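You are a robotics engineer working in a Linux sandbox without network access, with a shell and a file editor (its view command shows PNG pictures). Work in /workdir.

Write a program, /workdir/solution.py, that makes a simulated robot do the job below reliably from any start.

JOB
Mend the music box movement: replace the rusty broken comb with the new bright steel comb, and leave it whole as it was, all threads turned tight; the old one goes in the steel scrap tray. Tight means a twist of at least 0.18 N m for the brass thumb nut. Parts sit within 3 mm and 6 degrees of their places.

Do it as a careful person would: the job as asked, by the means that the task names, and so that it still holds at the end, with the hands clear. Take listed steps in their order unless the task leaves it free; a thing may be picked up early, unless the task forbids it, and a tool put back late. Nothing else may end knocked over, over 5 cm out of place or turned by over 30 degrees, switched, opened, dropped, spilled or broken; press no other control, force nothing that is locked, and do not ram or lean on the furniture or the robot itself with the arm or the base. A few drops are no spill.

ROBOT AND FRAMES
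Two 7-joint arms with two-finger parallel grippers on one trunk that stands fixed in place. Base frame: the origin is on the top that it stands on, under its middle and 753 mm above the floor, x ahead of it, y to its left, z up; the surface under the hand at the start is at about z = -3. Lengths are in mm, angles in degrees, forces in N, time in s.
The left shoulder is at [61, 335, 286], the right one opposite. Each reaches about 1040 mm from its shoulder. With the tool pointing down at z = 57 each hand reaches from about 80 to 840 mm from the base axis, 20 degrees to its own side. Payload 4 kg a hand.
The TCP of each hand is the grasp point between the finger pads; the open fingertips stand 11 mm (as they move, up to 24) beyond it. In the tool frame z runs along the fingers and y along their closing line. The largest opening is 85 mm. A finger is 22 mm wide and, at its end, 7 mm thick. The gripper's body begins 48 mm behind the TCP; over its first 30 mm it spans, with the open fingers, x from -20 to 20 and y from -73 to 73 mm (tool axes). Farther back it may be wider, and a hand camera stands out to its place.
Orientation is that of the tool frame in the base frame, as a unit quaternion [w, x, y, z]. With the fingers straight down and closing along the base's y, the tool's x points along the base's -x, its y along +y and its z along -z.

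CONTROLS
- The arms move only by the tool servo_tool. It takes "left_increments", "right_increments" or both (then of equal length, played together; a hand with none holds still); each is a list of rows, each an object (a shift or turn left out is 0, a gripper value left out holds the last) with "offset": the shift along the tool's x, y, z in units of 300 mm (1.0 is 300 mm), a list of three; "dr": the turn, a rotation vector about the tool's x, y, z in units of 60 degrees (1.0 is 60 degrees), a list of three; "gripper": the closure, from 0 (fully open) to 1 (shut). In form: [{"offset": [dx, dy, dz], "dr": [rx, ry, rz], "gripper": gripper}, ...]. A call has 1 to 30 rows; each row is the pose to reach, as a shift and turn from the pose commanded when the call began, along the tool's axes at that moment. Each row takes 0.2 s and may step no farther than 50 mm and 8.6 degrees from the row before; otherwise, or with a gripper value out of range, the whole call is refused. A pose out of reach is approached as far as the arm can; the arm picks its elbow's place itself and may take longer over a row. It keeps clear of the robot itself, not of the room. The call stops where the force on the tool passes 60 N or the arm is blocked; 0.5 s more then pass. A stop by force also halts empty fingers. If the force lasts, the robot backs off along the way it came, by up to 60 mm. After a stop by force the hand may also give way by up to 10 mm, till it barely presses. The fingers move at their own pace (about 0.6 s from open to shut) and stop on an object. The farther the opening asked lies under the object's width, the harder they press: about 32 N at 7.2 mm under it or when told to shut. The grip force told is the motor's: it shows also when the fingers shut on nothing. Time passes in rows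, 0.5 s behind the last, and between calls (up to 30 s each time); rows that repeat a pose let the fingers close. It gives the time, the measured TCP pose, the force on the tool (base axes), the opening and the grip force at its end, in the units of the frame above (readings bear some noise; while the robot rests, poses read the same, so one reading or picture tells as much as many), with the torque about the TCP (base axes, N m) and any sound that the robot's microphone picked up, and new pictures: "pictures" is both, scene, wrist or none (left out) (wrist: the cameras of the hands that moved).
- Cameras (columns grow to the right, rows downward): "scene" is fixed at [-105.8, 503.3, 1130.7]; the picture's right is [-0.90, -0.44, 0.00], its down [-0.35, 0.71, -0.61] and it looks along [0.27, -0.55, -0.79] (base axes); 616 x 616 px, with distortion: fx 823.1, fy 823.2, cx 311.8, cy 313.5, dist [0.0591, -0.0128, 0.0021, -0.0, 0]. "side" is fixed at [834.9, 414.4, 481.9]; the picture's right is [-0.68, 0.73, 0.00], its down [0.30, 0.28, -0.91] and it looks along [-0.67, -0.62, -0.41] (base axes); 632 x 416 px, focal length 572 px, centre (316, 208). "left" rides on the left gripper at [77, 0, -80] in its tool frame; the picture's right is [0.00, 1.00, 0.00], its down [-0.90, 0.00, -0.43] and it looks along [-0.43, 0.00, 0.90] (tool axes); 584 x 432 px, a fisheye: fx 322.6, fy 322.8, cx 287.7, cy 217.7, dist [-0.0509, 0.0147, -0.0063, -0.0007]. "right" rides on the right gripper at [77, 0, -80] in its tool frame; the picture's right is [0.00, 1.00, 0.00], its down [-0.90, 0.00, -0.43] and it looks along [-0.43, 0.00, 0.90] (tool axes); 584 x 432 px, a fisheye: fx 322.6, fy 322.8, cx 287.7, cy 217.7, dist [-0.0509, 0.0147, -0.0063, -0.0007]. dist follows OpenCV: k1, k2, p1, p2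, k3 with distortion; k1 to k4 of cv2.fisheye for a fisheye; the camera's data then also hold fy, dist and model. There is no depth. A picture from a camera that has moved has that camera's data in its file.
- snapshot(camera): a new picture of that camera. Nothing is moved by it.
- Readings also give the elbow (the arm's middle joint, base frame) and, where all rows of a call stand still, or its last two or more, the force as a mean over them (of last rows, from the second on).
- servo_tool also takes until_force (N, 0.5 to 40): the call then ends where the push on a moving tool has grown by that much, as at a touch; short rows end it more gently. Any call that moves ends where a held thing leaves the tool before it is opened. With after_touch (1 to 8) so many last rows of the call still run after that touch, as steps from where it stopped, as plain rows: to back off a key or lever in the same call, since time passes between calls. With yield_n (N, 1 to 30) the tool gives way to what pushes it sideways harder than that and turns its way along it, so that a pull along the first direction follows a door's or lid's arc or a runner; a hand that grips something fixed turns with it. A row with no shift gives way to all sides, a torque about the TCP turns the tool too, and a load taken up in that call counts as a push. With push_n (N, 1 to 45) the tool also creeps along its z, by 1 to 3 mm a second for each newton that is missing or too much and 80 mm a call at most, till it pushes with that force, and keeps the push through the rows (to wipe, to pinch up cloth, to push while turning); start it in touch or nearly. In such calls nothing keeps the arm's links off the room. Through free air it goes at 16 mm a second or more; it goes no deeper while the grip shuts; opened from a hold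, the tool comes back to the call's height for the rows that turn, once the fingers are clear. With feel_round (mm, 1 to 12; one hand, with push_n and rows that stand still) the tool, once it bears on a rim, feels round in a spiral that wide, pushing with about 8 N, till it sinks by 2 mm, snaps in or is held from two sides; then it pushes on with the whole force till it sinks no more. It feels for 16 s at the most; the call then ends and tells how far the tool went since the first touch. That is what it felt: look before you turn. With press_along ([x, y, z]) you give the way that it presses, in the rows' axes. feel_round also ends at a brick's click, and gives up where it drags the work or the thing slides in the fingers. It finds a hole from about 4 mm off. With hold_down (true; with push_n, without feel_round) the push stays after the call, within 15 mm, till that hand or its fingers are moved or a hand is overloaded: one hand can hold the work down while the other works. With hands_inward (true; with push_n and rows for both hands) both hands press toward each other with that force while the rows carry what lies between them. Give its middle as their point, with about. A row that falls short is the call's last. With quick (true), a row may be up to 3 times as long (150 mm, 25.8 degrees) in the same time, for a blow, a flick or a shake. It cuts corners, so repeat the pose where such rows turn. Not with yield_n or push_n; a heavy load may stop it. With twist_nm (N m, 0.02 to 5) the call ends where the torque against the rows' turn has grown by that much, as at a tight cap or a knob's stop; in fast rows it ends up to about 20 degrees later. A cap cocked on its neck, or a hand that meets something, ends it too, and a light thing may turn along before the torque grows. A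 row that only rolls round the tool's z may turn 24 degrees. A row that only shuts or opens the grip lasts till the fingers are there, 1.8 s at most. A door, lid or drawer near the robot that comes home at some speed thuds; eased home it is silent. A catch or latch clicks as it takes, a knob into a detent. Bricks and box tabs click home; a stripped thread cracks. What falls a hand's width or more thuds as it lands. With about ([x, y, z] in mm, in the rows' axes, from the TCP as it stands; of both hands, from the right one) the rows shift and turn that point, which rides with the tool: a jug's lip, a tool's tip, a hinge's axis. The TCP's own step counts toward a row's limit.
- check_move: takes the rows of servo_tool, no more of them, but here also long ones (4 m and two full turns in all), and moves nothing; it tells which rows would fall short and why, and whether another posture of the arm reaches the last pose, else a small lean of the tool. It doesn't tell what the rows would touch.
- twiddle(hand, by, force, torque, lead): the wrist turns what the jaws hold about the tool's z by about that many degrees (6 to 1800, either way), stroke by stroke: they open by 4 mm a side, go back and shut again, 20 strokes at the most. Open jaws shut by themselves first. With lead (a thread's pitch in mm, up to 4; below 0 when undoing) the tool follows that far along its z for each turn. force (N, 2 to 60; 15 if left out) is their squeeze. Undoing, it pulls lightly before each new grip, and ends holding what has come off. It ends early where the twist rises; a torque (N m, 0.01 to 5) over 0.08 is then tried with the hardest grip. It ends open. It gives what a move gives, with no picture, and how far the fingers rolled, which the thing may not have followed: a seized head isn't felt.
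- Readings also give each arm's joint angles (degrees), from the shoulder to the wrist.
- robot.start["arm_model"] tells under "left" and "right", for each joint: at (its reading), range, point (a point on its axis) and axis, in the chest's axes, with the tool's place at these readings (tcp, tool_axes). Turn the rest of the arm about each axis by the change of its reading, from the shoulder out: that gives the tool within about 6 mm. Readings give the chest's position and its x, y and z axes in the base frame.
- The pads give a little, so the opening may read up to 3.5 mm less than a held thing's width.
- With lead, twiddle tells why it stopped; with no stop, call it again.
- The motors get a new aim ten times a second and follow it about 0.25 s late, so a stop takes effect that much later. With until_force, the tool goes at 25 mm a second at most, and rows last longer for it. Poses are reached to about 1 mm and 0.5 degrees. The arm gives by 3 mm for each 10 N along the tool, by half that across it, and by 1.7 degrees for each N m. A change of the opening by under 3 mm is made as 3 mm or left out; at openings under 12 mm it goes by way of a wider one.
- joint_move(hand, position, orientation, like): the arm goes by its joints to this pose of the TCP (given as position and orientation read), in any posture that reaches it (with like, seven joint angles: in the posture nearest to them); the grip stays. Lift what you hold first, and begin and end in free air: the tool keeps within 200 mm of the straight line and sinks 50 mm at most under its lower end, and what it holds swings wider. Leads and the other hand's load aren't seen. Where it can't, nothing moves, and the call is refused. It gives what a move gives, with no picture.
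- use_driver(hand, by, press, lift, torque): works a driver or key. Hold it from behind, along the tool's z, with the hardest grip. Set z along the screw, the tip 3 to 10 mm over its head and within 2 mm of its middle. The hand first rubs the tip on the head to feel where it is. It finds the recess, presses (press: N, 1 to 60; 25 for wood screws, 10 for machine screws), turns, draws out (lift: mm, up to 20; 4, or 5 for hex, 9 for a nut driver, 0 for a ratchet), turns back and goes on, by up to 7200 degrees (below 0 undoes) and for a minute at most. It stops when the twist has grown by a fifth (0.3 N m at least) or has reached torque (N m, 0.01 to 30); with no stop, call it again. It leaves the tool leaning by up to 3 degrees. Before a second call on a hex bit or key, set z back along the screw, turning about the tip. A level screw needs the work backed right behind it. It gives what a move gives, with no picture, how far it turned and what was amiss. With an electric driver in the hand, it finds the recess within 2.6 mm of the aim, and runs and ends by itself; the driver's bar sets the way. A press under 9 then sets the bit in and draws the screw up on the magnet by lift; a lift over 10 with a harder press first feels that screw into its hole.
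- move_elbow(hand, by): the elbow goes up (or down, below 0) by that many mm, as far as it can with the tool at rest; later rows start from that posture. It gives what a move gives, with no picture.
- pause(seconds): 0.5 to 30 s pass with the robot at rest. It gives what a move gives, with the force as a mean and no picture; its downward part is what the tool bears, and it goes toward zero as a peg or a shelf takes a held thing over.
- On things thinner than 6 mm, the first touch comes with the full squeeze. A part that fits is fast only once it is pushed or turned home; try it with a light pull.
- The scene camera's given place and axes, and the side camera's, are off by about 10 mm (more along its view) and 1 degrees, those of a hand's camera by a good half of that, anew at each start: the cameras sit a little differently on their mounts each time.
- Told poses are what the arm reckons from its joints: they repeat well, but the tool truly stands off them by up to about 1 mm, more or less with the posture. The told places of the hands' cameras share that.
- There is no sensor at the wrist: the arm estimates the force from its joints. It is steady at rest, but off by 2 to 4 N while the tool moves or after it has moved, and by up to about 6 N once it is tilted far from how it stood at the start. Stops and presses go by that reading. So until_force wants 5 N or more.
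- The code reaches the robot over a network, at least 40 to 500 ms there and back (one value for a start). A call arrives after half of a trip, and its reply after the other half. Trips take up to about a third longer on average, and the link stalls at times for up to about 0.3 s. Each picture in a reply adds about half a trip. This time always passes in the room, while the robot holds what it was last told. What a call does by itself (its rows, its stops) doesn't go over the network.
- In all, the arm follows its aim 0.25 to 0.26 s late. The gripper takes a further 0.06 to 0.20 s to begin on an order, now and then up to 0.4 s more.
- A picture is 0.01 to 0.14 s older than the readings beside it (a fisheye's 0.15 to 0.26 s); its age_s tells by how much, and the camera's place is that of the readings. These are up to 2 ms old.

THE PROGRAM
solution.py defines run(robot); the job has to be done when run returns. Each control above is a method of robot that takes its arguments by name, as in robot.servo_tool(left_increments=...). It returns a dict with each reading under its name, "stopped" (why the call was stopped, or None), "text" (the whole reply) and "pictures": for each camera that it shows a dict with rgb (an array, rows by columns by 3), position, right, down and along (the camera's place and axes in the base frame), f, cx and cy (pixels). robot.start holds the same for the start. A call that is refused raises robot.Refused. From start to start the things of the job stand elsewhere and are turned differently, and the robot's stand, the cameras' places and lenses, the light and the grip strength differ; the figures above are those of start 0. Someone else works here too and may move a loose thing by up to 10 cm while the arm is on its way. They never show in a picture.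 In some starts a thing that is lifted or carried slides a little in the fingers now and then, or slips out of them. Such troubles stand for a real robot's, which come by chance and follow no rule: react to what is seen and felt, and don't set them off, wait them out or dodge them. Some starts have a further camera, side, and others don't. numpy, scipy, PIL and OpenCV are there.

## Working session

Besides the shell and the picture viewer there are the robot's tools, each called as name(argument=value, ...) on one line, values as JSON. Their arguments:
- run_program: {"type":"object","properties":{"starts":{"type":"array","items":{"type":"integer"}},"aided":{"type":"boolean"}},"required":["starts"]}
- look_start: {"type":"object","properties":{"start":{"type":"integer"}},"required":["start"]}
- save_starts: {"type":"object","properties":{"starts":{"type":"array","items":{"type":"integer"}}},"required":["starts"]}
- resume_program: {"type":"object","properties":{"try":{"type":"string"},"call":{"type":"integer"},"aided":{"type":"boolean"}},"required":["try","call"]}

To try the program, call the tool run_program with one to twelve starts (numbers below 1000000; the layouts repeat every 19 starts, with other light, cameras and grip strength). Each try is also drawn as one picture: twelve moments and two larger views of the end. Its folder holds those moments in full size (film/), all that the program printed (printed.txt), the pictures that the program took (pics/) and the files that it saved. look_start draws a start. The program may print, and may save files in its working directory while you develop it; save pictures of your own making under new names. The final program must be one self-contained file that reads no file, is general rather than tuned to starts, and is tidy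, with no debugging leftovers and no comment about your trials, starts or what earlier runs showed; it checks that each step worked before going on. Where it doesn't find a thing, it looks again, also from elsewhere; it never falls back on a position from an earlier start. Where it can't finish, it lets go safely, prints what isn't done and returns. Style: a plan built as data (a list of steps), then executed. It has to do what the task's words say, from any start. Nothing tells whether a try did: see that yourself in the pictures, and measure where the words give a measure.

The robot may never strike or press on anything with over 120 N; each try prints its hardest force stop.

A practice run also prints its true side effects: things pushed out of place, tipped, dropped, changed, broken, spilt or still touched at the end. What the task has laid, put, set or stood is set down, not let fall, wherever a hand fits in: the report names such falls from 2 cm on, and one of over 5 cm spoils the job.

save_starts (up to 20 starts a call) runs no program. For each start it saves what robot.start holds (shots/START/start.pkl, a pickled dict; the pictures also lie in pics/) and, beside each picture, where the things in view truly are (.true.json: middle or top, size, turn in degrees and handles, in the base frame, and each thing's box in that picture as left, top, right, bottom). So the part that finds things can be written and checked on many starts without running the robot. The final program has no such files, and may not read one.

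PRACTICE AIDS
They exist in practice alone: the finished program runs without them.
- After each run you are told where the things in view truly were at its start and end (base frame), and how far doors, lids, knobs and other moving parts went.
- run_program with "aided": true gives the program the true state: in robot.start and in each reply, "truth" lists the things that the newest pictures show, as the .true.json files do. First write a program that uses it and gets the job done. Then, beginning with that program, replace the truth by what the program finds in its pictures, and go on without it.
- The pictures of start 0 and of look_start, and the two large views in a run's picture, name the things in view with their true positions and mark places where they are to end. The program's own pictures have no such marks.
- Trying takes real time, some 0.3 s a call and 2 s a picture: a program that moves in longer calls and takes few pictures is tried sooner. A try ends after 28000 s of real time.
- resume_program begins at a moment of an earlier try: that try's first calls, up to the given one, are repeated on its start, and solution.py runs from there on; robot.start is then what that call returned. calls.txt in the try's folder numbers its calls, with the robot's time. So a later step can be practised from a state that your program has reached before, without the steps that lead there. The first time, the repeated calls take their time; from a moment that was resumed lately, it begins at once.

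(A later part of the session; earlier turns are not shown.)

```bash
cd /workdir && cat src/f_job.py
```

```text
# ---------------------------------------------------------------- handling

PLAY = 12       # how much wider than a part the fingers open
NUT_GRIP = 29   # height of the TCP over the nut's underside while the nut is turned
STROKE = 175
TIGHT = 0.35    # twist (N m) to which the nut is turned


class Handler(Bench):
    """Takes parts, carries them and puts them down."""

    def free_spots(self, part):
        """Free places on the board and their drawbacks, the best first."""
        spots = []
        for x, y in product(range(-70, 71, 20), range(-240, 241, 20)):
            spot = self.board.pose @ pose((x, y, 0))
            room = self.room(raised(spot, 5)[:3, 3], part, self.board)
            if room > 35 and apart(spot, pose(self.arm.shoulder)) > 300:
                spots.append((spot, 0.1 * apart(spot, self.movement.pose) + max(60 - room, 0)))
        return sorted(spots, key=itemgetter(1))

    def ways_to_lie(self, part, spots, tilts):
        """Poses of the part on the spots, tipped about a grip's closing line, and their drawbacks."""
        return [(part.resting(spot, about_z(yaw) @ about_y(tilt) @ about_z(-turn)), drawback + 2.5 * abs(tilt))
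                for (spot, drawback), yaw, tilt in product(spots, range(0, 360, 30), tilts)
                for turn, _, _ in part.grips[:None if tilt else 1]]

    def hand_free(self, tool, width, part):
        """Whether the hand, shut to the width or opened round the part, is clear of everything else."""
        return all(self.room(placed(tool, hand_skin(round(opening))), part) > 0.7
                   for opening in (width, width + PLAY + 2))

    def easiest(self, part, goals, most_tilt):
        """The best hold, width and goal for which the hand is free both to take and to put."""
        arm, held = self.arm, part is self.arm.load
        holds, widths, drawbacks = (arm.hold[None], [arm.width], 0) if held else part.grasps()
        takes = part.pose @ inv(holds)
        free_to_take = lru_cache(maxsize=None)(lambda k: held or self.hand_free(takes[k], widths[k], part))
        drawbacks = drawbacks + arm.strain(takes)
        usable = np.flatnonzero(np.isfinite(drawbacks))
        tools, choices = inv(holds[usable]), []
        for n, (goal, drawback) in enumerate(goals):
            puts = goal @ tools
            costs = drawback + drawbacks[usable] + arm.strain(puts)
            good = np.isfinite(costs) & (tilt_of(puts @ DOWN) < most_tilt)
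            choices += [(cost, k, n) for cost, k in zip(costs[good], usable[good])]
        choices = ((k, goals[n][0], goals[n][0] @ inv(holds[k])) for _, k, n in sorted(choices) if free_to_take(k))
        choices = (choice for choice in islice(choices, 3000) if self.hand_free(choice[2], widths[choice[0]], part))
        for k, goal, put in islice(choices, 40):
            if arm.reaches([takes[k], raised(put, 60), put]):
                return holds[k], widths[k], goal
        return None

    def choose(self, part, goals, most_tilt):
        """Like easiest; failing that, a way to put the part down so that it lies better, with either arm."""
        other = self.left if self.arm is self.right else self.right
        for arm in (self.arm,) if self.arm.load else (self.arm, other):
            self.use(arm)
            choice, spots = self.easiest(part, goals, most_tilt), self.free_spots(part)[:12:2]
            if arm.load:
                spots += [(raised(spot, 8), drawback + 100) for spot, drawback in spots]
            for tilts in ((0, -15, 15, -28, 28), (-90, 90, -105, 105), (180,)):
                choice = choice or self.easiest(part, self.ways_to_lie(part, spots, tilts), 90)
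            if choice:
                return choice
        return None

    def ways_out(self, part):
        """Short level shifts that are open to the part, first those after which most grips are free."""
        holds, widths, drawbacks = part.grasps()
        takes = part.pose @ inv(holds)
        plain = np.argsort(drawbacks + 2 * tilt_of(takes @ DOWN))[:60]
        outline = placed(raised(part.pose, 2), part.points)
        ways = [pose(way) for way in disc(22, (0, 0)).corners
                if self.room(np.vstack([outline + share * way for share in (0.3, 0.6, 1)]), part) > -1]
        return sorted(ways, key=lambda way: -sum(self.hand_free(way @ takes[k], widths[k], part) for k in plain))

    def drag_clear(self, part):
        """Slides a part that the fingers cannot get round into the open, under their shut tips."""
        self.use_arm_for(part.pose)
        arm, top = self.arm, placed(part.pose, part.points)[:, 2].max()
        spots = placed(part.pose, [(0, y, part.height / 2) for y in np.unique(part.holes[:, 0, 1])])
        tools = [tool_at((x, y, top), yaw, pitch) @ pose((0, 0, -tip_reach(0)))
                 for (x, y, _), yaw, pitch in product(spots, range(0, 360, 20), range(-30, 31, 15))]
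        tools = sorted(tools, key=lambda tool: arm.strain(tool) + apart(tool, part.pose))
        free = ((tool, way) for way, tool in product(self.ways_out(part), tools) if np.isfinite(arm.strain(tool))
                and all(self.room(placed(T, hand_skin(0)), part) > 1 for T in (raised(tool, 15), tool, way @ tool)))
        for tool, way in islice(free, 20):
            if arm.reaches([tool, way @ tool]):
                self.travel(raised(tool, 15), 0)
                if arm.touch(raised(tool, -8)):
                    arm.glide([raised(arm.aim, -3), way @ raised(arm.aim, -3)], step=3, until_force=25)
                return
        raise Setback(f"the hands find no way to take the {part.name}")

    def keep_in_sight(self, part):
        """Sees that the part is still where the hand is going, and corrects its pose."""
        view = self.arm.look()
        if self.on_stud(part):
            self.track(self.movement, [view])
            return
        score, found = best_of(fits_from(part, [part.pose], [view], self.things(part), NUDGE))
        if score < 0.35:
            part.lost = True
            raise Setback(f"the {part.name} is not where it was")
        part.pose = found

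    def take(self, part, hold, width):
        arm, on_stud = self.arm, self.on_stud(part)
        self.travel(part.pose @ inv(hold) @ pose((0, 0, -30)), width + PLAY)
        self.keep_in_sight(part)
        arm.settle(part.pose @ inv(hold) @ pose((0, 0, -18)))
        self.keep_in_sight(part)
        target = part.pose @ inv(hold)
        arm.touch(target, step=3)
        short = (inv(arm.pose) @ target)[:3, 3]
        if norm(short) < 4:
            arm.grip(0)
        if abs(arm.opening - width) > 4:
            arm.grip(width + PLAY)
            part.lost = True
            arm.balked.append(target)
            raise Setback(f"the fingers missed the {part.name}")
        arm.load, arm.hold, arm.width = part, pose(short * (1, 0, 1)) @ hold, width
        if on_stud:
            self.draw_off()

    def comes_along(self, height, views):
        """Whether the movement looks lifted by its stud rather than standing on the board."""
        def borne_out(rise, tilt):
            seeming = copy(self.movement)
            seeming.pose = raised(seeming.pose, rise) @ about_y(tilt)
            fit(seeming, views, [self.arm.load], FLAT, (5, 3, 2))
            return likeness(seeming, seeming.pose, views, [self.arm.load])

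        standing = borne_out(0, 0)
        return standing < 0.68 and any(borne_out(height, share * height) > standing for share in (0, 0.3, 0.6))

    def draw_off(self):
        """Lifts the load off the stud and sees that the movement does not come along."""
        arm, part, start = self.arm, self.arm.load, self.arm.aim
        for height in (10, max(self.floor + STUD_TOP + 8 - part.pose[2, 3], 12)):
            arm.move(raised(start, height), step=3)
            if self.comes_along(height, [arm.look()]):
                arm.touch(start)
                self.release()
                raise Setback(f"the {part.name} does not come off the stud")

    def carry(self, goal):
        """Brings the load over the goal, keeping it low over whatever lies on the way."""
        arm = self.arm
        way = [self.lowest(tool, 10) for tool in (arm.aim, *arm.path([goal @ inv(arm.hold)], 12, 8))]
        heights = maximum_filter1d([tool[2, 3] for tool in way], 3)
        arm.move(*(raised(tool, z - tool[2, 3]) for tool, z in zip(way, heights)), step=15)

    def check_hold(self, view):
        """Measures how the load sits in the fingers; it can only slide and swing between the pads."""
        arm, part, before = self.arm, self.arm.load, self.arm.hold
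        slid = [arm.pose @ pose((x, 0, z)) @ swung(before, (0, pitch, 0))
                for x, z, pitch in product(range(-8, 9), range(-6, 9, 2), range(-24, 25, 6))]
        score, found = best_of(fits_from(part, slid, [view], []))
        if score > 0.55:
            seen = inv(arm.pose) @ found
            shift, pitch = (seen - before)[:3, 3] * (1, 0, 1), turn_of(seen @ inv(before))[1]
            arm.hold = pose(shift) @ swung(before, (0, pitch * (abs(pitch) > 2), 0))
            part.pose = arm.pose @ arm.hold
            if norm(shift) > 4 or abs(pitch) > 6:
                raise Setback(f"the {part.name} has slid in the fingers")

    def release(self):
        self.arm.load = None
        self.arm.grip(self.arm.width + PLAY)

    def put_down(self):
        """Gets rid of the load: on a free spot if there is a way, or else on whatever is under it."""
        choice = self.choose(self.arm.load, [], 90)
        if choice:
            with suppress(Setback):
                self.carry(choice[2])
        if self.arm.load:
            self.arm.touch(raised(self.arm.aim, self.floor - self.arm.aim[2, 3]))
            self.release()

    def set_down(self, goal):
        arm = self.arm
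        if apart(goal, self.tray.pose) < 40:
            self.track(self.tray, [arm.look()])
        if not arm.touch(raised(goal @ inv(arm.hold), -25)):
            raise Setback(f"nothing bears the {arm.load.name}")
        self.release()

    def slip_on(self, goal):
        """Lowers the load over the stud till it rests at the height of the goal."""
        arm, part, local = self.arm, self.arm.load, inv(self.movement.pose) @ goal
        view = arm.look()
        self.check_hold(view)
        self.track(self.movement, [view])
        goal = self.movement.pose @ local
        arm.settle(raised(goal, self.floor + STUD_TOP + 4 - goal[2, 3]) @ inv(arm.hold))
        stalls = 0
        while stalls < 3:
            height = part.pose[2, 3]
            arm.touch(raised(arm.aim, goal[2, 3] - 6 - height), step=2)
            if part.pose[2, 3] < goal[2, 3] + 3:
                self.release()
                return
            stalls += part.pose[2, 3] > height - 1.5
            if part.pose[2, 3] > height - 1.5 and stalls < 3:
                arm.servo([arm.aim] * 3, push_n=6, feel_round=3, press_along=(-arm.aim[2, :3]).tolist())
        self.draw_off()
        self.put_down()
        raise Setback(f"the {part.name} does not go over the stud")

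    def transfer(self, part, hold, width, goal):
        if part is not self.arm.load:
            self.take(part, hold, width)
        self.carry(goal)
        if apart(goal, self.movement.pose) < 20:
            self.slip_on(goal)
        else:
            self.set_down(goal)

    def shift(self, part, arrived, goals, most_tilt=90):
        """Moves the part, by way of free spots if need be, till it is seen to have arrived."""
        for moves in range(5):
            if part is not self.arm.load:
                if moves or part.lost or not self.on_stud(part):
                    self.locate(part)
                if arrived():
                    return
            choice = self.choose(part, goals(), most_tilt)
            if choice:
                self.transfer(part, *choice)
            elif self.arm.load:
                self.put_down()
            else:
                self.drag_clear(part)
        raise Setback(f"the {part.name} does not come to lie where it should")

    def turned_up(self):
        """By how many degrees the nut is off its seat."""
        nut = self.parts["nut"]
        return 360 * (nut.pose[2, 3] - self.floor - nut.seat) / THREAD_LEAD

    def reach_round_nut(self):
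        """Brings the open fingers down on both sides of the nut on the stud."""
        nut = self.parts["nut"]
        self.use(self.right)
        self.travel(self.arm.above(raised(nut.pose, 60)), NUT_WIDTH + PLAY)
        self.keep_in_sight(nut)
        if self.arm.touch(self.arm.above(raised(nut.pose, NUT_GRIP)), step=3):
            raise Setback("the fingers do not get round the nut")

    def stroke(self, turn, angle, press=0):
        """Grips the nut and turns it, clockwise above 0; with press (mm) it grips hard and bears down.

        Gives what the turn gives, and how far the movement turned along.
        """
        arm, nut, yaw = self.arm, self.parts["nut"], yaw_of(self.movement.pose)
        wound = wrap(yaw_of(arm.aim @ DOWN) - arm.easy_yaw(arm.aim))
        if abs(wound - angle) > 90:
            arm.roll(wound - np.copysign(STROKE / 2, angle))
        arm.grip(0 if press else NUT_WIDTH - 3)
        if abs(arm.opening - NUT_WIDTH) > 2.5:
            raise Setback("the fingers missed the nut")
        if press:
            arm.move(raised(arm.aim, -press))
        start = arm.pose
        outcome = turn(angle)
        rolled = wrap(yaw_of(inv(start) @ arm.pose), angle)
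        arm.grip(NUT_WIDTH + PLAY)
        if press:
            arm.move(raised(arm.aim, press))
        self.keep_in_sight(nut)
        dragged = wrap(yaw - yaw_of(self.movement.pose))
        nut.pose = raised(nut.pose, THREAD_LEAD * (dragged - rolled) / 360)
        return outcome, np.sign(angle) * dragged

    def spin(self, angle):
        """A quick turn that ends where the nut resists."""
        return self.arm.roll(angle, THREAD_LEAD, step=12, twist_nm=0.4)

    def ease(self, angle):
        return self.arm.roll(angle, THREAD_LEAD, step=3)

    def wring(self, angle):
        """Turns on by small steps and tells whether the nut has come tight.

        That shows in the wrist's torque, or in the nut's corners forcing the hard grip apart.
        """
        arm, twists, narrowest = self.arm, [], self.arm.opening
        for _ in range(angle // 7):
            self.ease(7)
            twists.append(arm.twist)
            narrowest = min(narrowest, arm.opening)
            if sum(twists[-3:]) / 3 > TIGHT or arm.opening > narrowest + 0.8:
                return True
        return False

    def spin_nut_to(self, turned_up):
        """Spins the nut till it is so many degrees off its seat, or will go no farther."""
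        stops = 0
        while stops < 3 and abs(self.turned_up() - turned_up) > 15:
            to_go = self.turned_up() - turned_up
            angle = to_go / np.ceil(abs(to_go) / STROKE)
            rolled, dragged = self.stroke(self.spin, angle)
            stops = 3 if dragged > 6 else (stops + 1) * (rolled / angle < 0.5)


# ---------------------------------------------------------------- the job

class Job(Handler):
    """The steps of the plan. Each may be begun again after a setback."""

    def clear_the_view(self):
        for arm in (self.left, self.right):
            x, y, z = arm.aim[:3, 3]
            arm.move(tool_at((x, y, max(z, 330)), 0), tool_at((330, 0.8 * y, 340), 0))
        self.left.unwind(self.left.way_out()[1])
        self.left.unwind(self.left.way_out()[2])
        self.right.unwind(tool_at((270, -90, 300), 0))

    def survey(self):
        """Finds the movement, feels the height of its nut, and finds the board and the tray."""
        arm, movement, nut = self.arm, self.movement, self.parts["nut"]
        views = [self.overview()]
        for thing in (self.board, movement):
            self.find_large(thing, views[0], 0, UPRIGHT)
        self.calibrate(views, UPRIGHT)
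        on_nut = movement.pose @ tool_at((0, 0, nut.seat + nut.height + tip_reach(0)), 180)
        arm.grip(0)
        arm.move(raised(on_nut, 9))
        if not arm.touch(raised(on_nut, -9), step=1) or arm.pose[2, 3] > on_nut[2, 3] + 6:
            raise Setback("the nut is not felt where it was seen")
        movement.pose = raised(movement.pose, arm.pose[2, 3] - on_nut[2, 3])
        self.rise()
        fit(movement, views, [], FLAT, (10, 6, 3, 2), arm.mount)
        whole = copy(movement)
        whole.edges = np.vstack([movement.edges, disc(13.5, (0, nut.seat + nut.height)).rim(True, 1)])
        fit(whole, views, [], FLAT, (3, 2), arm.mount)
        self.home = movement.pose = whole.pose
        for thing in (self.board, self.tray):
            self.find_large(thing, views[0], self.floor)
        for part in self.parts.values():
            part.pose = raised(movement.pose, part.seat)
        spare = self.parts["new comb"]
        spare.lost = True
        self.fixtures = make_fixtures(self.board)
        score, found = self.recognise(spare, views)
        spare.pose = found if score > 0.4 else self.rounds()[0]

    def find(self, name):
        self.locate(self.parts[name])

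    def loosen_nut(self):
        """Breaks the nut free, bearing down the harder the more the movement turns along."""
        self.reach_round_nut()
        for press in (1.5, 3, 4.5):
            dragged = self.stroke(self.ease, -25, press)[1]
            if dragged < 6:
                dragged += self.stroke(self.ease, -35, press)[1]
            if dragged < 6:
                return
            self.stroke(self.ease, dragged)
        raise Setback("the movement turns along with the nut")

    def unscrew_nut(self):
        """Turns the nut up to the end of its thread and lifts it off."""
        arm, nut = self.right, self.parts["nut"]
        if nut.lost or nut is arm.load:
            return
        self.reach_round_nut()
        self.spin_nut_to(360 * THREAD_TURNS + 100)
        nut.pose = raised(self.movement.pose, nut.seat + THREAD_LENGTH)
        arm.grip(0)
        arm.load, arm.hold, arm.width = nut, inv(arm.pose) @ nut.pose, NUT_WIDTH
        self.draw_off()

    def lay_aside(self, name):
        part = self.parts[name]
        self.shift(part, lambda: placed(part.pose, part.points)[:, 2].min() < self.floor + 8,
                   lambda: self.ways_to_lie(part, self.free_spots(part)[:4], (0,)))

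    def scrap(self, name):
        part = self.parts[name]

        def in_tray():
            points = placed(inv(self.tray.pose) @ part.pose, part.points)
            return (abs(points).max(0) < (50, 55, 22)).all()

        def goals():
            if part is not self.arm.load:
                self.use_arm_for(part.pose, self.tray.pose)
                self.travel(self.arm.above(raised(self.tray.pose, CLEAR)))
                self.track(self.tray, [self.arm.look()])
            return self.ways_to_lie(part, [(raised(self.tray.pose, 4), 0)], (0, 180))

        self.shift(part, in_tray, goals)

    def put_on(self, name):
        part = self.parts[name]
        rest = part.seat + THREAD_LENGTH * part.round

        def goals():
            return [(raised(self.movement.pose, rest) @ twin, 0) for twin in part.twins[:None if part.round else 1]]

        def in_place():
            goal = min(raised(self.movement.pose, rest) @ part.twins, key=lambda goal: askew(goal, part.pose))
            off = tilt_of(part.pose) / 2 if part.round else askew(goal, part.pose)
            if self.on_stud(part) and part.pose[2, 3] < goal[2, 3] + 3 and off < 6:
                part.pose = goal
            return part.pose is goal

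        self.shift(part, in_place, goals, most_tilt=10)

    def run_nut_down(self):
        self.reach_round_nut()
        self.spin_nut_to(30)

    def tighten_nut(self):
        """Turns on till two strokes feel tight, bearing down the harder the more the movement turns along."""
        self.reach_round_nut()
        dragged = tight_strokes = 0
        for _ in range(20):
            tight, slid = self.stroke(self.wring, 63, 1.5 + np.clip(dragged, 0, 9) / 3)
            dragged += slid
            tight_strokes += tight
            if tight_strokes > 1:
                return
            if dragged > 15:
                self.straighten()
                break
        raise Setback("the nut does not get tight")

    def see_seated(self, name):
        part = self.parts[name]
        self.locate(part)
        if not self.on_stud(part) or part.pose[2, 3] > self.floor + part.seat + 3:
            raise Setback(f"the {name} is not on its seat")

    def straighten(self):
        """Slides the movement back by its clamp bar if the work has dragged it off its place."""
        arm, movement, bar = self.right, self.movement, self.parts["bar"]
        width = bar.grips[0][1]
        on_bar = tool_at((0, 0, bar.seat + 2 + tip_reach(width)), 180)
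        self.use(arm)
        for _ in range(3):
            self.travel(movement.pose @ raised(on_bar, 45), width + PLAY)
            self.track(movement, [arm.look()])
            if apart(movement.pose, self.home) < 15 and abs(yaw_of(inv(self.home) @ movement.pose)) < 10:
                return
            arm.touch(movement.pose @ on_bar, step=3)
            arm.grip(0)
            arm.glide([self.home @ on_bar], step=3, until_force=20)
            arm.grip(width + PLAY)
        raise Setback("the movement does not go back to its place")

    def withdraw(self):
        """Puts down what is still held, and takes the hand away."""
        if self.arm.load:
            self.put_down()
        if self.movement.pose is not None:
            self.park()

    def recover(self):
        """Gets the hand out of the work, and finds the large things anew if they have shifted."""
        if not self.fixtures:
            return
        arm, before = self.arm, self.movement.pose
        if not arm.load:
            arm.grip(arm.opening + 6)
        self.rise()
        if arm.balked and not arm.load:
            arm.glide([arm.way_out()[0]])
            self.unwind()
        if self.adrift:
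            view = self.overview()
            with self.stack_following():
                self.find_large(self.movement, view, self.floor)
            self.find_large(self.tray, view, self.floor)
            self.adrift = False
            if apart(before, self.movement.pose) > 25:
                self.home = self.movement.pose

    def carry_out(self, action, *arguments):
        """Does a step, beginning again after setbacks, and tells whether it worked."""
        for attempt in range(10):
            self.variant = attempt % 3
            try:
                if attempt:
                    self.recover()
                action(self, *arguments)
                return True
            except (Setback, self.arm.robot.Refused) as setback:
                print(f"Setback: {setback}")
        return False


PLAN = [
    ("clear the view", Job.clear_the_view),
    ("find the movement and the tray", Job.survey),
    ("find the new comb", Job.find, "new comb"),
    ("loosen the thumb nut", Job.loosen_nut),
    ("unscrew the thumb nut", Job.unscrew_nut),
    ("lay the thumb nut aside", Job.lay_aside, "nut"),
    ("lay the clamp bar aside", Job.lay_aside, "bar"),
    ("put the old comb in the scrap tray", Job.scrap, "old comb"),
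    ("fit the new comb", Job.put_on, "new comb"),
    ("fit the clamp bar", Job.put_on, "bar"),
    ("put the thumb nut on", Job.put_on, "nut"),
    ("run the thumb nut down", Job.run_nut_down),
    ("tighten the thumb nut", Job.tighten_nut),
    ("leave the movement in its place", Job.straighten),
    ("see that the thumb nut is down", Job.see_seated, "nut"),
    ("see that the old comb is still in the tray", Job.scrap, "old comb"),
]


def run(robot):
    job = Job(robot)
    for index, (_, *step) in enumerate(PLAN):
        if not job.carry_out(*step):
            print("Not done:", "; ".join(task for task, *_ in PLAN[index:]))
            break
    else:
        print("The comb is replaced and the nut is tight.")
    job.carry_out(Job.withdraw)
```

```bash
cd /workdir && cat src/b_shapes.py src/c_see.py
```

```text
def roller(radius, y, x, z):
    """A cylinder that lies along y; only its room counts, not its edges."""
    solid = disc(radius, y, (x, -z), 12)
    solid.normals = turned(pose(turn=(-90, 0, 0)), solid.normals)
    return solid


class Thing:
    """A rigid thing: the room it takes, the edges that show of it, and its pose once found."""

    holes = np.zeros((0, 2, 3))

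    def __init__(self, name, solids, edges=None, at=None, contrast=0, tint=(0, 0)):
        self.name, self.solids, self.edges, self.pose = name, solids, edges, at
        self.contrast = contrast    # 1: lighter than what is round it, -1: darker, 0: either
        self.tint = tint            # its tones of red over green and of green over blue

    def gap(self, points):
        local = placed(inv(self.pose), points)
        return min(solid.gap(local).min() for solid in self.solids)

    def hides(self, points, eye, margin):
        local = placed(inv(self.pose), np.vstack([points, eye]))
        return np.any([solid.hides(local[:-1], local[-1], margin) for solid in self.solids], 0)


class Part(Thing):
    """A part that goes on the stud: origin under its middle hole, y along its row of holes."""

    def __init__(self, name, solids, holes, seat, grips, period, warmth, shade=(0, 99)):
        edges = np.vstack([solid.edges(2.5) for solid in solids])
        joined = sum(solid.gap(edges[:, 0]) < 0.1 for solid in solids) > 1
        super().__init__(name, solids, edges[~joined])
        self.height = solids[0].high
        self.holes = np.array([((0, y, z), (0, 0, side)) for y in holes
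                               for z, side in ((self.height, 1), (0, -1))], float)
        self.points = np.vstack([self.edges[:, 0], self.holes[:, 0]])
        self.round = len(holes) == 1
        self.seat = seat        # height of its underside in the finished movement
        self.grips = grips      # (turn of the closing line about z, width, middle of the grip)
        self.twins = [about_z(yaw) for yaw in range(0, 360, period)]    # turns after which it looks the same
        self.warmth = warmth    # range of (red - blue) / (red + blue) on its faces
        self.shade = shade      # range of their green over that of the whole picture
        self.lost = False       # whether its pose is only a guess

    def plainest(self, found):
        """Of the poses in which it looks as in the one found, the most upright and least turned."""
        if self.round:
            lean = lean_of(found)
            return pose(found[:3, 3], lean) @ about_z(bearing(lean) - 90)
        if len(self.twins) > 1 and tilt_of(found) > 90:
            found = found @ pose((0, 0, self.height), (0, 180, 0))
        return min((found @ twin for twin in self.twins), key=lambda T: norm(turn_of(inv(self.pose) @ T)))

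    def alike(self, one, other):
        """Whether it lies much the same way in both poses."""
        return any(askew(self.plainest(one) @ twin, self.plainest(other)) < 60 for twin in self.twins)

    def resting(self, spot, turn):
        """Its pose when it is turned so and set in the middle of a spot."""
        points = turned(turn, self.points)
        x, y, _ = (points.min(0) + points.max(0)) / 2
        return spot @ pose((-x, -y, -points[:, 2].min())) @ turn

    def grasps(self):
        """Its poses in the tool frame for all the ways to take it, their widths and drawbacks."""
        ways = [(inv(tool_at(middle, turn + flip, pitch)
                     @ pose((aside, 0, middle[2] - 1.5 - short - tip_reach(width)))),
                 width, 4 * short + 3 * abs(aside) + 30 * (width != self.grips[0][1]))
                for (turn, width, middle), flip, pitch, short, aside
                in product(self.grips, (0, 180), range(-180, 180, 15), (0, 2, 4), (0, -7, 7))]
        return [np.array(column) for column in zip(*ways)]


STUD_TOP = 74
DOWEL_Y = 16.5
THREAD_TURNS = 6
THREAD_LEAD = 1.0
THREAD_LENGTH = THREAD_TURNS * THREAD_LEAD
NUT_WIDTH = 26


def make_parts():
    comb = [block((-11, 11), (-26, 26), (0, 11)), block((11, 38.7), (-25, 25), (9, 11))]
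    nut = [disc(13.5, (4.6, 15)), disc(8, (0, 4.6))]
    bar = [block((-10, 10), (-25, 25), (0, 9), 2)]
    row = (-DOWEL_Y, 0, DOWEL_Y)
    on_nut = [(turn, NUT_WIDTH, (0, 0, 7)) for turn in range(0, 180, 45)]
    on_bar = [(0, 50, (0, 0, 4.5)), (90, 20, (0, 0, 4.5))]
    on_comb = [(0, 52, (0, 0, 5.5)), (90, 49, (13.5, 0, 10))]
    return [Part("nut", nut, [0], 60, on_nut, 30, (0.08, 1)),
            Part("bar", bar, row, 51, on_bar, 180, (-1, 0.25), (0, 0.95)),
            Part("old comb", comb, row, 40, on_comb, 360, (0.25, 1)),
            Part("new comb", comb, row, 40, on_comb, 360, (-1, 0.25), (0.8, 99))]


def make_movement():
    """Origin on the board under the stud, x toward the pinned cylinder."""
    base = block((-35, 95), (-85, 85), (0, 20))
    plate = block((-20, 80), (-73, 73), (20, 23))
    works = [block((-12, 12), (-26, 26), (23, 40)), disc(2.5, (40, STUD_TOP), sides=6),
             disc(1.7, (40, 57), (0, DOWEL_Y), 4), disc(1.7, (40, 57), (0, -DOWEL_Y), 4),
             roller(13.5, (-33, 33), 52, 49), block((44, 60), (-42, 42), (23, 57)),
             roller(19, (46, 70), 52, 49), roller(20, (-53, -46), 52, 49),
             block((46, 74), (-74, -54), (23, 68))]
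    return Thing("movement", [base, plate, *works], plate.rim(True, 3), contrast=1, tint=(0.17, 0.85))


def make_board():
    slab = block((-100, 100), (-280, 280), (-8, 0))
    table = block((-900, 900), (-900, 900), (-60, -8))
    inlay = block((-92, 92), (-272, 272), (-8, 0))
    return Thing("board", [slab, table], inlay.rim(True, 10), contrast=-1, tint=(0.45, -0.05))


def make_tray():
    walls = [block((-50, 50), (s * 51, s * 55), (0, 18)) for s in (-1, 1)]
    walls += [block(x, (-55, 55), (0, 18)) for x in ((-50, -46), (46, 50))]
    rim = block((-50, 50), (-55, 55), (0, 18), 4).rim(True, 4)
    return Thing("tray", [block((-50, 50), (-55, 55), (0, 4)), *walls], rim, contrast=1)


def make_fixtures(board):
    """The room that the hands keep out of: the leaflet behind the board, and the robot's own feet."""
    leaflet = block((0, 400), (-450, 450), (-100, 400))
    feet = [disc(70, (-20, 110), (10, 0)), *(disc(radius, z, (60, y)) for y in (-332, 332)
                                              for radius, z in ((56, (-20, 200)), (68, (200, 700))))]
    return [Thing("leaflet", [leaflet], at=board.pose @ pose((112, 0, 0), (0, 30, 0))),
            Thing("robot", feet, at=np.eye(4))]


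def tip_reach(opening):
    """How far the fingertips stand beyond the TCP."""
    return np.interp(opening, (0, 27, 40, 52, 62, 75, 85), (23.7, 23.6, 22.4, 20.6, 18.2, 14.4, 10.5))


def hand_solids(opening):
    """The fingers and the gripper's body in the tool frame."""
    tip, y = tip_reach(opening), opening / 2
    fingers = [solid for s in (-1, 1) for solid in (
        block((-11, 11), (s * y, s * (y + 7.5)), (tip - 20, tip)),
        block((-11, 11), (s * y, s * (y + 12)), (tip - 38, tip - 20)),
        block((-18, 18), (s * min(y, y / 2 + 7), s * (y + 32)), (-48, tip - 38)))]
    return [*fingers, block((-20, 20), (-73, 73), (-78, -48))]


@lru_cache(maxsize=None)
def hand_skin(opening):
    """Points on the edges of the gripper, its camera and the wrist, in the tool frame."""
    behind = [disc(48, (-330, -90), sides=8), block((20, 100), (-28, 28), (-125, -68))]
    return np.vstack([solid.edges(4 if solid.high > -20 else 12)[:, 0] for solid in hand_solids(opening) + behind])

# ---------------------------------------------------------------- pictures

def sample(image, pixels):
    """The image's values at (column, row) places of any shape; 0 outside."""
    flat = pixels.reshape(-1, 1, 2).astype(np.float32)
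    values = [cv2.remap(image, flat[k:k + 30000], None, cv2.INTER_LINEAR)
              for k in range(0, len(flat), 30000)]
    return np.concatenate(values or [np.zeros(0)]).reshape(pixels.shape[:-1] + image.shape[2:])


def edge_field(tone, blur):
    """Per pixel, how clearly an edge runs there, as a vector at twice the angle of its normal."""
    gx, gy = (cv2.Sobel(tone, -1, *order, scale=1 / 8) for order in ((1, 0), (0, 1)))
    xx, xy, yy = (cv2.GaussianBlur(g.sum(2), (0, 0), blur) for g in (gx * gx, gx * gy, gy * gy))
    return np.dstack([xx - yy, 2 * xy]) / (xx + yy + 0.04 ** 2)[..., None]


def doubled(normals):
    x, y = normals[..., 0], normals[..., 1]
    return np.stack([x * x - y * y, 2 * x * y], -1)


def dark_spots(grey):
    """The round dark spots on even ground in a picture: rows of column, row."""
    sizes, layers = np.array((1.5, 2.2, 3.2, 4.6)), []
    for size in sizes:
        smooth = cv2.GaussianBlur(grey, (0, 0), size)
        xx, xy, yy = (cv2.Sobel(smooth, -1, *order, scale=size ** 2 / 4)
                      for order in ((2, 0), (1, 1), (0, 2)))
        layers.append((xx + yy) / 2 - np.hypot((xx - yy) / 2, xy))
    depth = cv2.GaussianBlur(np.max(layers, 0), (0, 0), 1)
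    peaks = (depth == cv2.dilate(depth, np.ones((7, 7)))) & (depth > 0.03)
    spots = np.argwhere(peaks)[:, ::-1].astype(float)
    for step in np.eye(2):
        before, here, after = (sample(depth, spots + k * step) for k in (-1, 0, 1))
        spots += np.outer(np.clip((after - before) / (4 * here - 2 * (before + after) + 1e-9), -1, 1), step)
    radii = 2 * sizes[np.argmax(layers, 0)[peaks]] + 1
    ring = sample(grey, spots[:, None] + radii[:, None, None] * disc(1, (0, 0), sides=12).corners[:, :2])
    rise = ring - sample(grey, spots)[:, None]
    return spots[rise.min(1) > np.maximum(0.15, 0.45 * rise.max(1))]


class Mount:
    """How a hand camera truly sits against the place that the robot tells."""

    def __init__(self):
        self.pose, self.known = np.eye(4), False


class View:
    """A picture of a hand camera."""

    def __init__(self, picture, mount, hand):
        self.mount, self.hand = mount, hand
        self.told = np.eye(4)
        self.told[:3] = np.transpose([picture[k] for k in ("right", "down", "along", "position")])
        self.focal = np.array([picture["f"], picture["fy"]])
        self.centre = np.array([picture["cx"], picture["cy"]])
        self.angles = np.linspace(0, 1.4, 400)
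        self.radii = self.angles * np.polyval([*picture["dist"][::-1], 1], self.angles ** 2)
        self.rgb = cv2.GaussianBlur(np.float32(picture["rgb"]), (0, 0), 0.7)
        self.green = np.median(self.rgb[..., 1]) + 1
        self.tone = np.log(self.rgb + 40)
        self.field = edge_field(self.tone, 1.0)
        self.spots = dark_spots(np.log(self.rgb.max(2) + 20))
        free = np.ones(self.rgb.shape[:2], np.uint8)
        free[tuple(np.clip(self.spots[:, ::-1].round(), 0, np.array(free.shape) - 1).astype(int).T)] = 0
        self.near_spot = np.exp(-(cv2.distanceTransform(free, cv2.DIST_L2, 3).clip(0, 20) / 3) ** 2)

    @property
    def pose(self):
        return self.told @ self.mount.pose

    @property
    def eye(self):
        return self.pose[:3, 3]

    def project(self, points):
        local = placed(inv(self.pose), points)
        angle = np.arctan2(norm(local[..., :2], axis=-1, keepdims=True), local[..., 2:])
        return self.centre + self.focal * unit(local[..., :2]) * np.interp(angle, self.angles, self.radii)

    def rays(self, pixels):
        flat = (pixels - self.centre) / self.focal
        angle = np.interp(norm(flat, axis=1, keepdims=True), self.radii, self.angles)
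        return turned(self.pose, np.c_[unit(flat) * np.sin(angle), np.cos(angle)])

    def frames(self, pixels):
        inside = (pixels > 4) & (pixels < np.array(self.rgb.shape[1::-1]) - 5)
        return inside.all(-1) & (norm((pixels - self.centre) / self.focal, axis=-1) < 1)

    def sees(self, points, others):
        """Which points lie in the picture with neither the hand nor the other things before them."""
        hidden = [thing.hides(points, self.eye, -0.7) for thing in others]
        return self.frames(self.project(points)) & ~np.any([self.hand.hides(points, self.eye, 1), *hidden], 0)

    def outline(self, thing, poses):
        """The thing's edge points at these poses: places, pixels, normals, and which face the eye."""
        points, tangents, first, second = thing.edges.transpose(1, 0, 2)
        toward = placed(inv(poses), self.eye) - points
        a, b = (toward * first).sum(-1) > 0, (toward * second).sum(-1) > 0
        facing = (a ^ b) | (a & b & ((first * second).sum(-1) < 0.5))
        places = placed(poses, points)
        pixels = self.project(places)
        along = unit(self.project(places + turned(poses, tangents)) - pixels)
        return places, pixels, along[..., ::-1] * (-1, 1), facing

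    def holes(self, thing, poses):
        """The places of the thing's holes at these poses, and which face the eye."""
        points, normals = thing.holes.transpose(1, 0, 2)
        return placed(poses, points), (unit(placed(inv(poses), self.eye) - points) * normals).sum(-1) > 0.3

    def match(self, thing, others, reach):
        """Ties points of the thing to edges and spots within reach (px): view, points, pixels, ways."""
        places, pixels, normals, facing = self.outline(thing, thing.pose)
        seen = facing & self.sees(places, [thing, *others])
        steps = np.arange(-reach - 1, reach + 1.01, 0.25)
        across = sample(self.rgb, pixels[:, None] + steps[:, None] * normals[:, None])
        change = across[:, :-8] - across[:, 8:]
        slope = thing.contrast * change[..., 1] if thing.contrast else norm(change, axis=2)
        best = slope.argmax(1)
        seen &= (slope.max(1) > 10) & (best > 0) & (best < slope.shape[1] - 1)
        ties = list(zip(thing.edges[seen, 0], (pixels + normals * steps[best + 4, None])[seen], normals[seen]))
        places, facing = self.holes(thing, thing.pose)
        for k in np.flatnonzero(facing & self.sees(places, others)) if len(self.spots) else ():
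            away = norm(self.spots - self.project(places[k]), axis=1)
            if away.min() < reach + 1:
                ties += [(thing.holes[k, 0], self.spots[away.argmin()], way) for way in np.eye(2)] * 8
        return [(self, *map(np.array, zip(*ties)))] if ties else []


FLAT = (30, 30, 0, 0, 0, 20)        # how far a pose may give: shifts (mm), turns (degrees)
UPRIGHT = (30, 30, 30, 0, 0, 20)
FREE = (10, 10, 10, 10, 10, 10)
NUDGE = (1, 1, 0, 0, 0, 1)
MOUNTED = (6, 6, 10, 0.6, 0.6, 0.6)


def fit(thing, views, others, give, reaches, mount=None, ties=None):
    """Adjusts the thing's pose, and the camera's mount if given, to the pictures.

    Each round ties the thing to what lies within its reach; the first takes the ties given, if any.
    """
    bodies = [thing, mount] if mount else [thing]
    scale = np.array([give, MOUNTED][:len(bodies)], float)
    starts = [body.pose for body in bodies]
    x = np.zeros(scale.size)

    def misses(x):
        for body, start, (shift, turn) in zip(bodies, starts, (x * scale.ravel()).reshape(-1, 2, 3)):
            body.pose = start @ pose(shift, turn)
        return np.concatenate([((view.project(placed(thing.pose, points)) - pixels) * ways).sum(1)
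                               for view, points, pixels, ways in ties] or [np.zeros(0)])

    for reach in reaches:
        ties = ties or [tie for view in views for tie in view.match(thing, others, reach)]
        for _ in range(3):
            miss = misses(x)
            slopes = np.transpose([(misses(x + d) - miss) / 1e-3 for d in np.eye(len(x)) * 1e-3])
            weighted = slopes.T / (1 + (miss / (0.3 * reach)) ** 2)
            x = x - np.linalg.solve(weighted @ slopes + np.eye(len(x)), weighted @ miss + x)
        misses(x)
        ties = None


def likeness(thing, poses, views, others=None):
    """How well the pictures bear out the thing at each pose, from about 0 to 1.

    With others, there is one pose, and what they or the thing itself hide does not count.
    """
    found, due = np.zeros((2, 2) + poses.shape[:-2])
    for view in views:
        places, pixels, normals, facing = view.outline(thing, poses)
        facing &= view.frames(pixels) if others is None else view.sees(places, [thing, *others])
        found[0] += ((sample(view.field, pixels) * doubled(normals)).sum(-1) * facing).sum(-1)
        due[0] += facing.sum(-1)
        places, facing = view.holes(thing, poses)
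        pixels = view.project(places)
        facing &= view.frames(pixels) if others is None else view.sees(places, others)
        found[1] += (sample(view.near_spot, pixels) * facing).sum(-1)
        due[1] += facing.sum(-1)
    return (found[0] + 6 * found[1]) / np.maximum(due[0] + 6 * due[1], 20)


def rim_scores(rim, views, grid, height, tint=None, yaws=(-90, 90)):
    """Per yaw, how well a level rim at a height fits the pictures at each place of a square grid."""
    cell, layers = grid[0, 1, 0] - grid[0, 0, 0], 0
    for view in views:
        tone = sample(view.tone, view.project(np.dstack([grid, np.full(grid.shape[:2], height)])))
        hue = tone[..., :2] - tone[..., 1:]
        tinted = [np.exp(-(norm(hue - np.float32(tint), axis=2) / 0.3) ** 2)] if tint else []
        layers = layers + np.dstack([edge_field(tone, 1.3), *tinted])
    size = int(norm(rim[:, 0, :2], axis=1).max() / cell) + 7
    for yaw in np.arange(*yaws, 180 / size):
        points, _, _, outward = turned(about_z(yaw), rim).transpose(1, 0, 2)
        on, within, without = (tuple(((points + step * outward)[:, 1::-1] / cell + size).round().astype(int).T)
                               for step in (0, -6, 6))
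        stamp = np.zeros((2 * size + 1, 2 * size + 1, 3), np.float32)
        stamp[..., :2][on] = doubled(outward)
        stamp[..., 2][within], stamp[..., 2][without] = 2, -2
        yield yaw, sum(cv2.filter2D(layers[..., k], -1, stamp[..., k]) for k in range(layers.shape[2]))


def grid_round(middle, cell, half):
    return (np.indices((2 * half, 2 * half))[::-1].transpose(1, 2, 0) - half) * cell + middle[:2]


def sweep(thing, view, floor, board=None, yaws=(-90, 90)):
    """Sets a large upright thing where its rim and colour best fit the picture.

    Till the camera's mount is known, the thing may seem to stand higher or lower than it does.
    """
    grid, tries = grid_round(view.eye, 2.0, 240), []
    allowed = abs((grid - board.pose[:2, 3]) @ board.pose[:2, 0]) < 110 if board else 1
    for z in [floor] if view.mount.known else floor + np.linspace(-30, 30, 7):
        for yaw, score in rim_scores(thing.edges, [view], grid, z + thing.edges[0, 0, 2], thing.tint, yaws):
            score *= allowed
            tries.append((score.max(), yaw, (*grid.reshape(-1, 2)[score.argmax()], z)))
    _, yaw, place = max(tries)
    thing.pose = pose(place, (0, 0, yaw))


def poses_on_edge(part, views, floors):
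    """Likely poses of the part when it stands on a narrow side, where no hole shows from above."""
    low, high = part.points.min(0), part.points.max(0)
    back, length = (0, high[1]) if part.round else (low[0], high[1] - 1)
    rim = block((0, part.height), (-length, length), (0, 0)).rim(True, 1)
    grid, poses = grid_round(views[0].hand.pose[:3, 3], 1.0, 100), []
    for height in np.add(floors, high[0] - back):
        tries = [(score.max(), yaw, *grid.reshape(-1, 2)[score.argmax()])
                 for yaw, score in rim_scores(rim, views, grid, height)]
        poses += [pose((x, y, height), (0, 0, yaw)) @ about_y(90) @ pose((-back, 0, 0))
                  for _, yaw, x, y in sorted(tries)[-8:]]
    return poses + [T @ pose((0, 0, part.height), (180, 0, 0)) for T in poses]


def find_holes(views, floor):
    """The places where dark spots of two pictures meet, at the height of things on the bench."""
    found = [np.zeros((0, 3))]
    for one, two in combinations(views, 2):
        a, b, base = one.rays(one.spots), two.rays(two.spots), two.eye - one.eye
        cos = a @ b.T
        near = ((a @ base)[:, None] - cos * (b @ base)) / (1 - cos ** 2 + 1e-9)
        p = one.eye + near[..., None] * a[:, None]
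        q = two.eye + (near * cos - b @ base)[..., None] * b
        meet = (norm(p - q, axis=2) < 1.5) & (cos < 0.99) & (abs(p[..., 2] - floor - 42) < 50) & (near < 330)
        found.append((p + q)[meet] / 2)
    return np.vstack(found)


def poses_on_holes(part, holes):
    """Every pose that puts the holes of one of the part's faces on holes that were found."""
    if part.round:
        turns = [about_z(yaw) @ about_y(tilt) for tilt in range(0, 181, 15)
                 for yaw in np.arange(0, 360, 15 / max(np.sin(np.radians(tilt)), 0.01))]
        frames = [pose(hole) for hole in holes]
    else:
        turns = [about_y(roll) for roll in range(0, 360, 8)]
        frames = []
        for i, k in np.argwhere(abs(norm(holes[:, None] - holes, axis=2) - 2 * DOWEL_Y) < 1.5):
            middle, y = (holes[i] + holes[k]) / 2, unit(holes[i] - holes[k])
            known = any(norm(F[:3, 3] - middle) < 1 and F[:3, 1] @ y > 0.997 for F in frames)
            if not known and norm(holes - middle, axis=1).min() < 1.5:
                x = unit(np.cross(y, (0, 0, 1)))
                frames.append(pose(middle))
                frames[-1][:3, :3] = np.c_[x, y, np.cross(x, y)]
    on_face = np.array([turn @ pose((0, 0, -z)) for turn in turns for z in (0, part.height)])
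    on_face = on_face[on_face[:, 2, 2] * np.resize((-1, 1), len(on_face)) > -0.2]
    return (np.reshape(frames, (-1, 1, 4, 4)) @ on_face).reshape(-1, 4, 4)


def credible(part, views, others):
    """Whether the part rests on other things but not in them, is in sight, and is of the right colour."""
    core = placed(part.pose, [(0, y, part.height / 2) for y in (-8, 8)])
    sunk = any(thing.gap(core) < (0 if isinstance(thing, Part) else -2) for thing in others)
    if sunk or all(thing.gap(placed(part.pose, part.points)) > 6 for thing in others):
        return False
    edges = np.vstack([part.edges, part.edges[:, [0, 1, 3, 2]]])
    places, normals = placed(part.pose, edges[:, 0] - 2 * edges[:, 3]), turned(part.pose, edges[:, 2])
    colours, due = [], 0
    for view in views:
        facing = places[(unit(view.eye - places) * normals).sum(1) > 0.5]
        colours.append(sample(view.rgb, view.project(facing))[view.sees(facing, others)] / view.green)
        due += len(facing)
    red, green, blue = np.vstack(colours).T
    return (len(red) > 0.3 * due and np.mean((part.shade[0] < green) & (green < part.shade[1])) > 0.3
            and part.warmth[0] <= np.median((red - blue) / (red + blue + 0.01)) <= part.warmth[1])


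def fits_from(part, poses, views, others, give=FREE):
    """Fits the part from the likeliest of the poses; gives likenesses and poses."""
    poses, seeming, fits = np.reshape(poses, (-1, 4, 4)), copy(part), []
    rough = np.concatenate([[], *(likeness(part, poses[k:k + 500], views) for k in range(0, len(poses), 500))])
    for _ in range(8):
        if rough.max(initial=-1) == -1:
            break
        seeming.pose = poses[rough.argmax()]
        rough[(norm((poses - seeming.pose)[:, :3, 3], axis=1) < 4) & (askew(poses, seeming.pose) < 24)] = -1
        fit(seeming, views, others, give, (4, 2.5, 1.5))
        if len(views) == 1 or credible(seeming, views, others):
            fits.append((likeness(seeming, seeming.pose, views, others), seeming.pose))
    return fits


def best_of(fits):
    return max(fits, key=itemgetter(0), default=(0, None))
```

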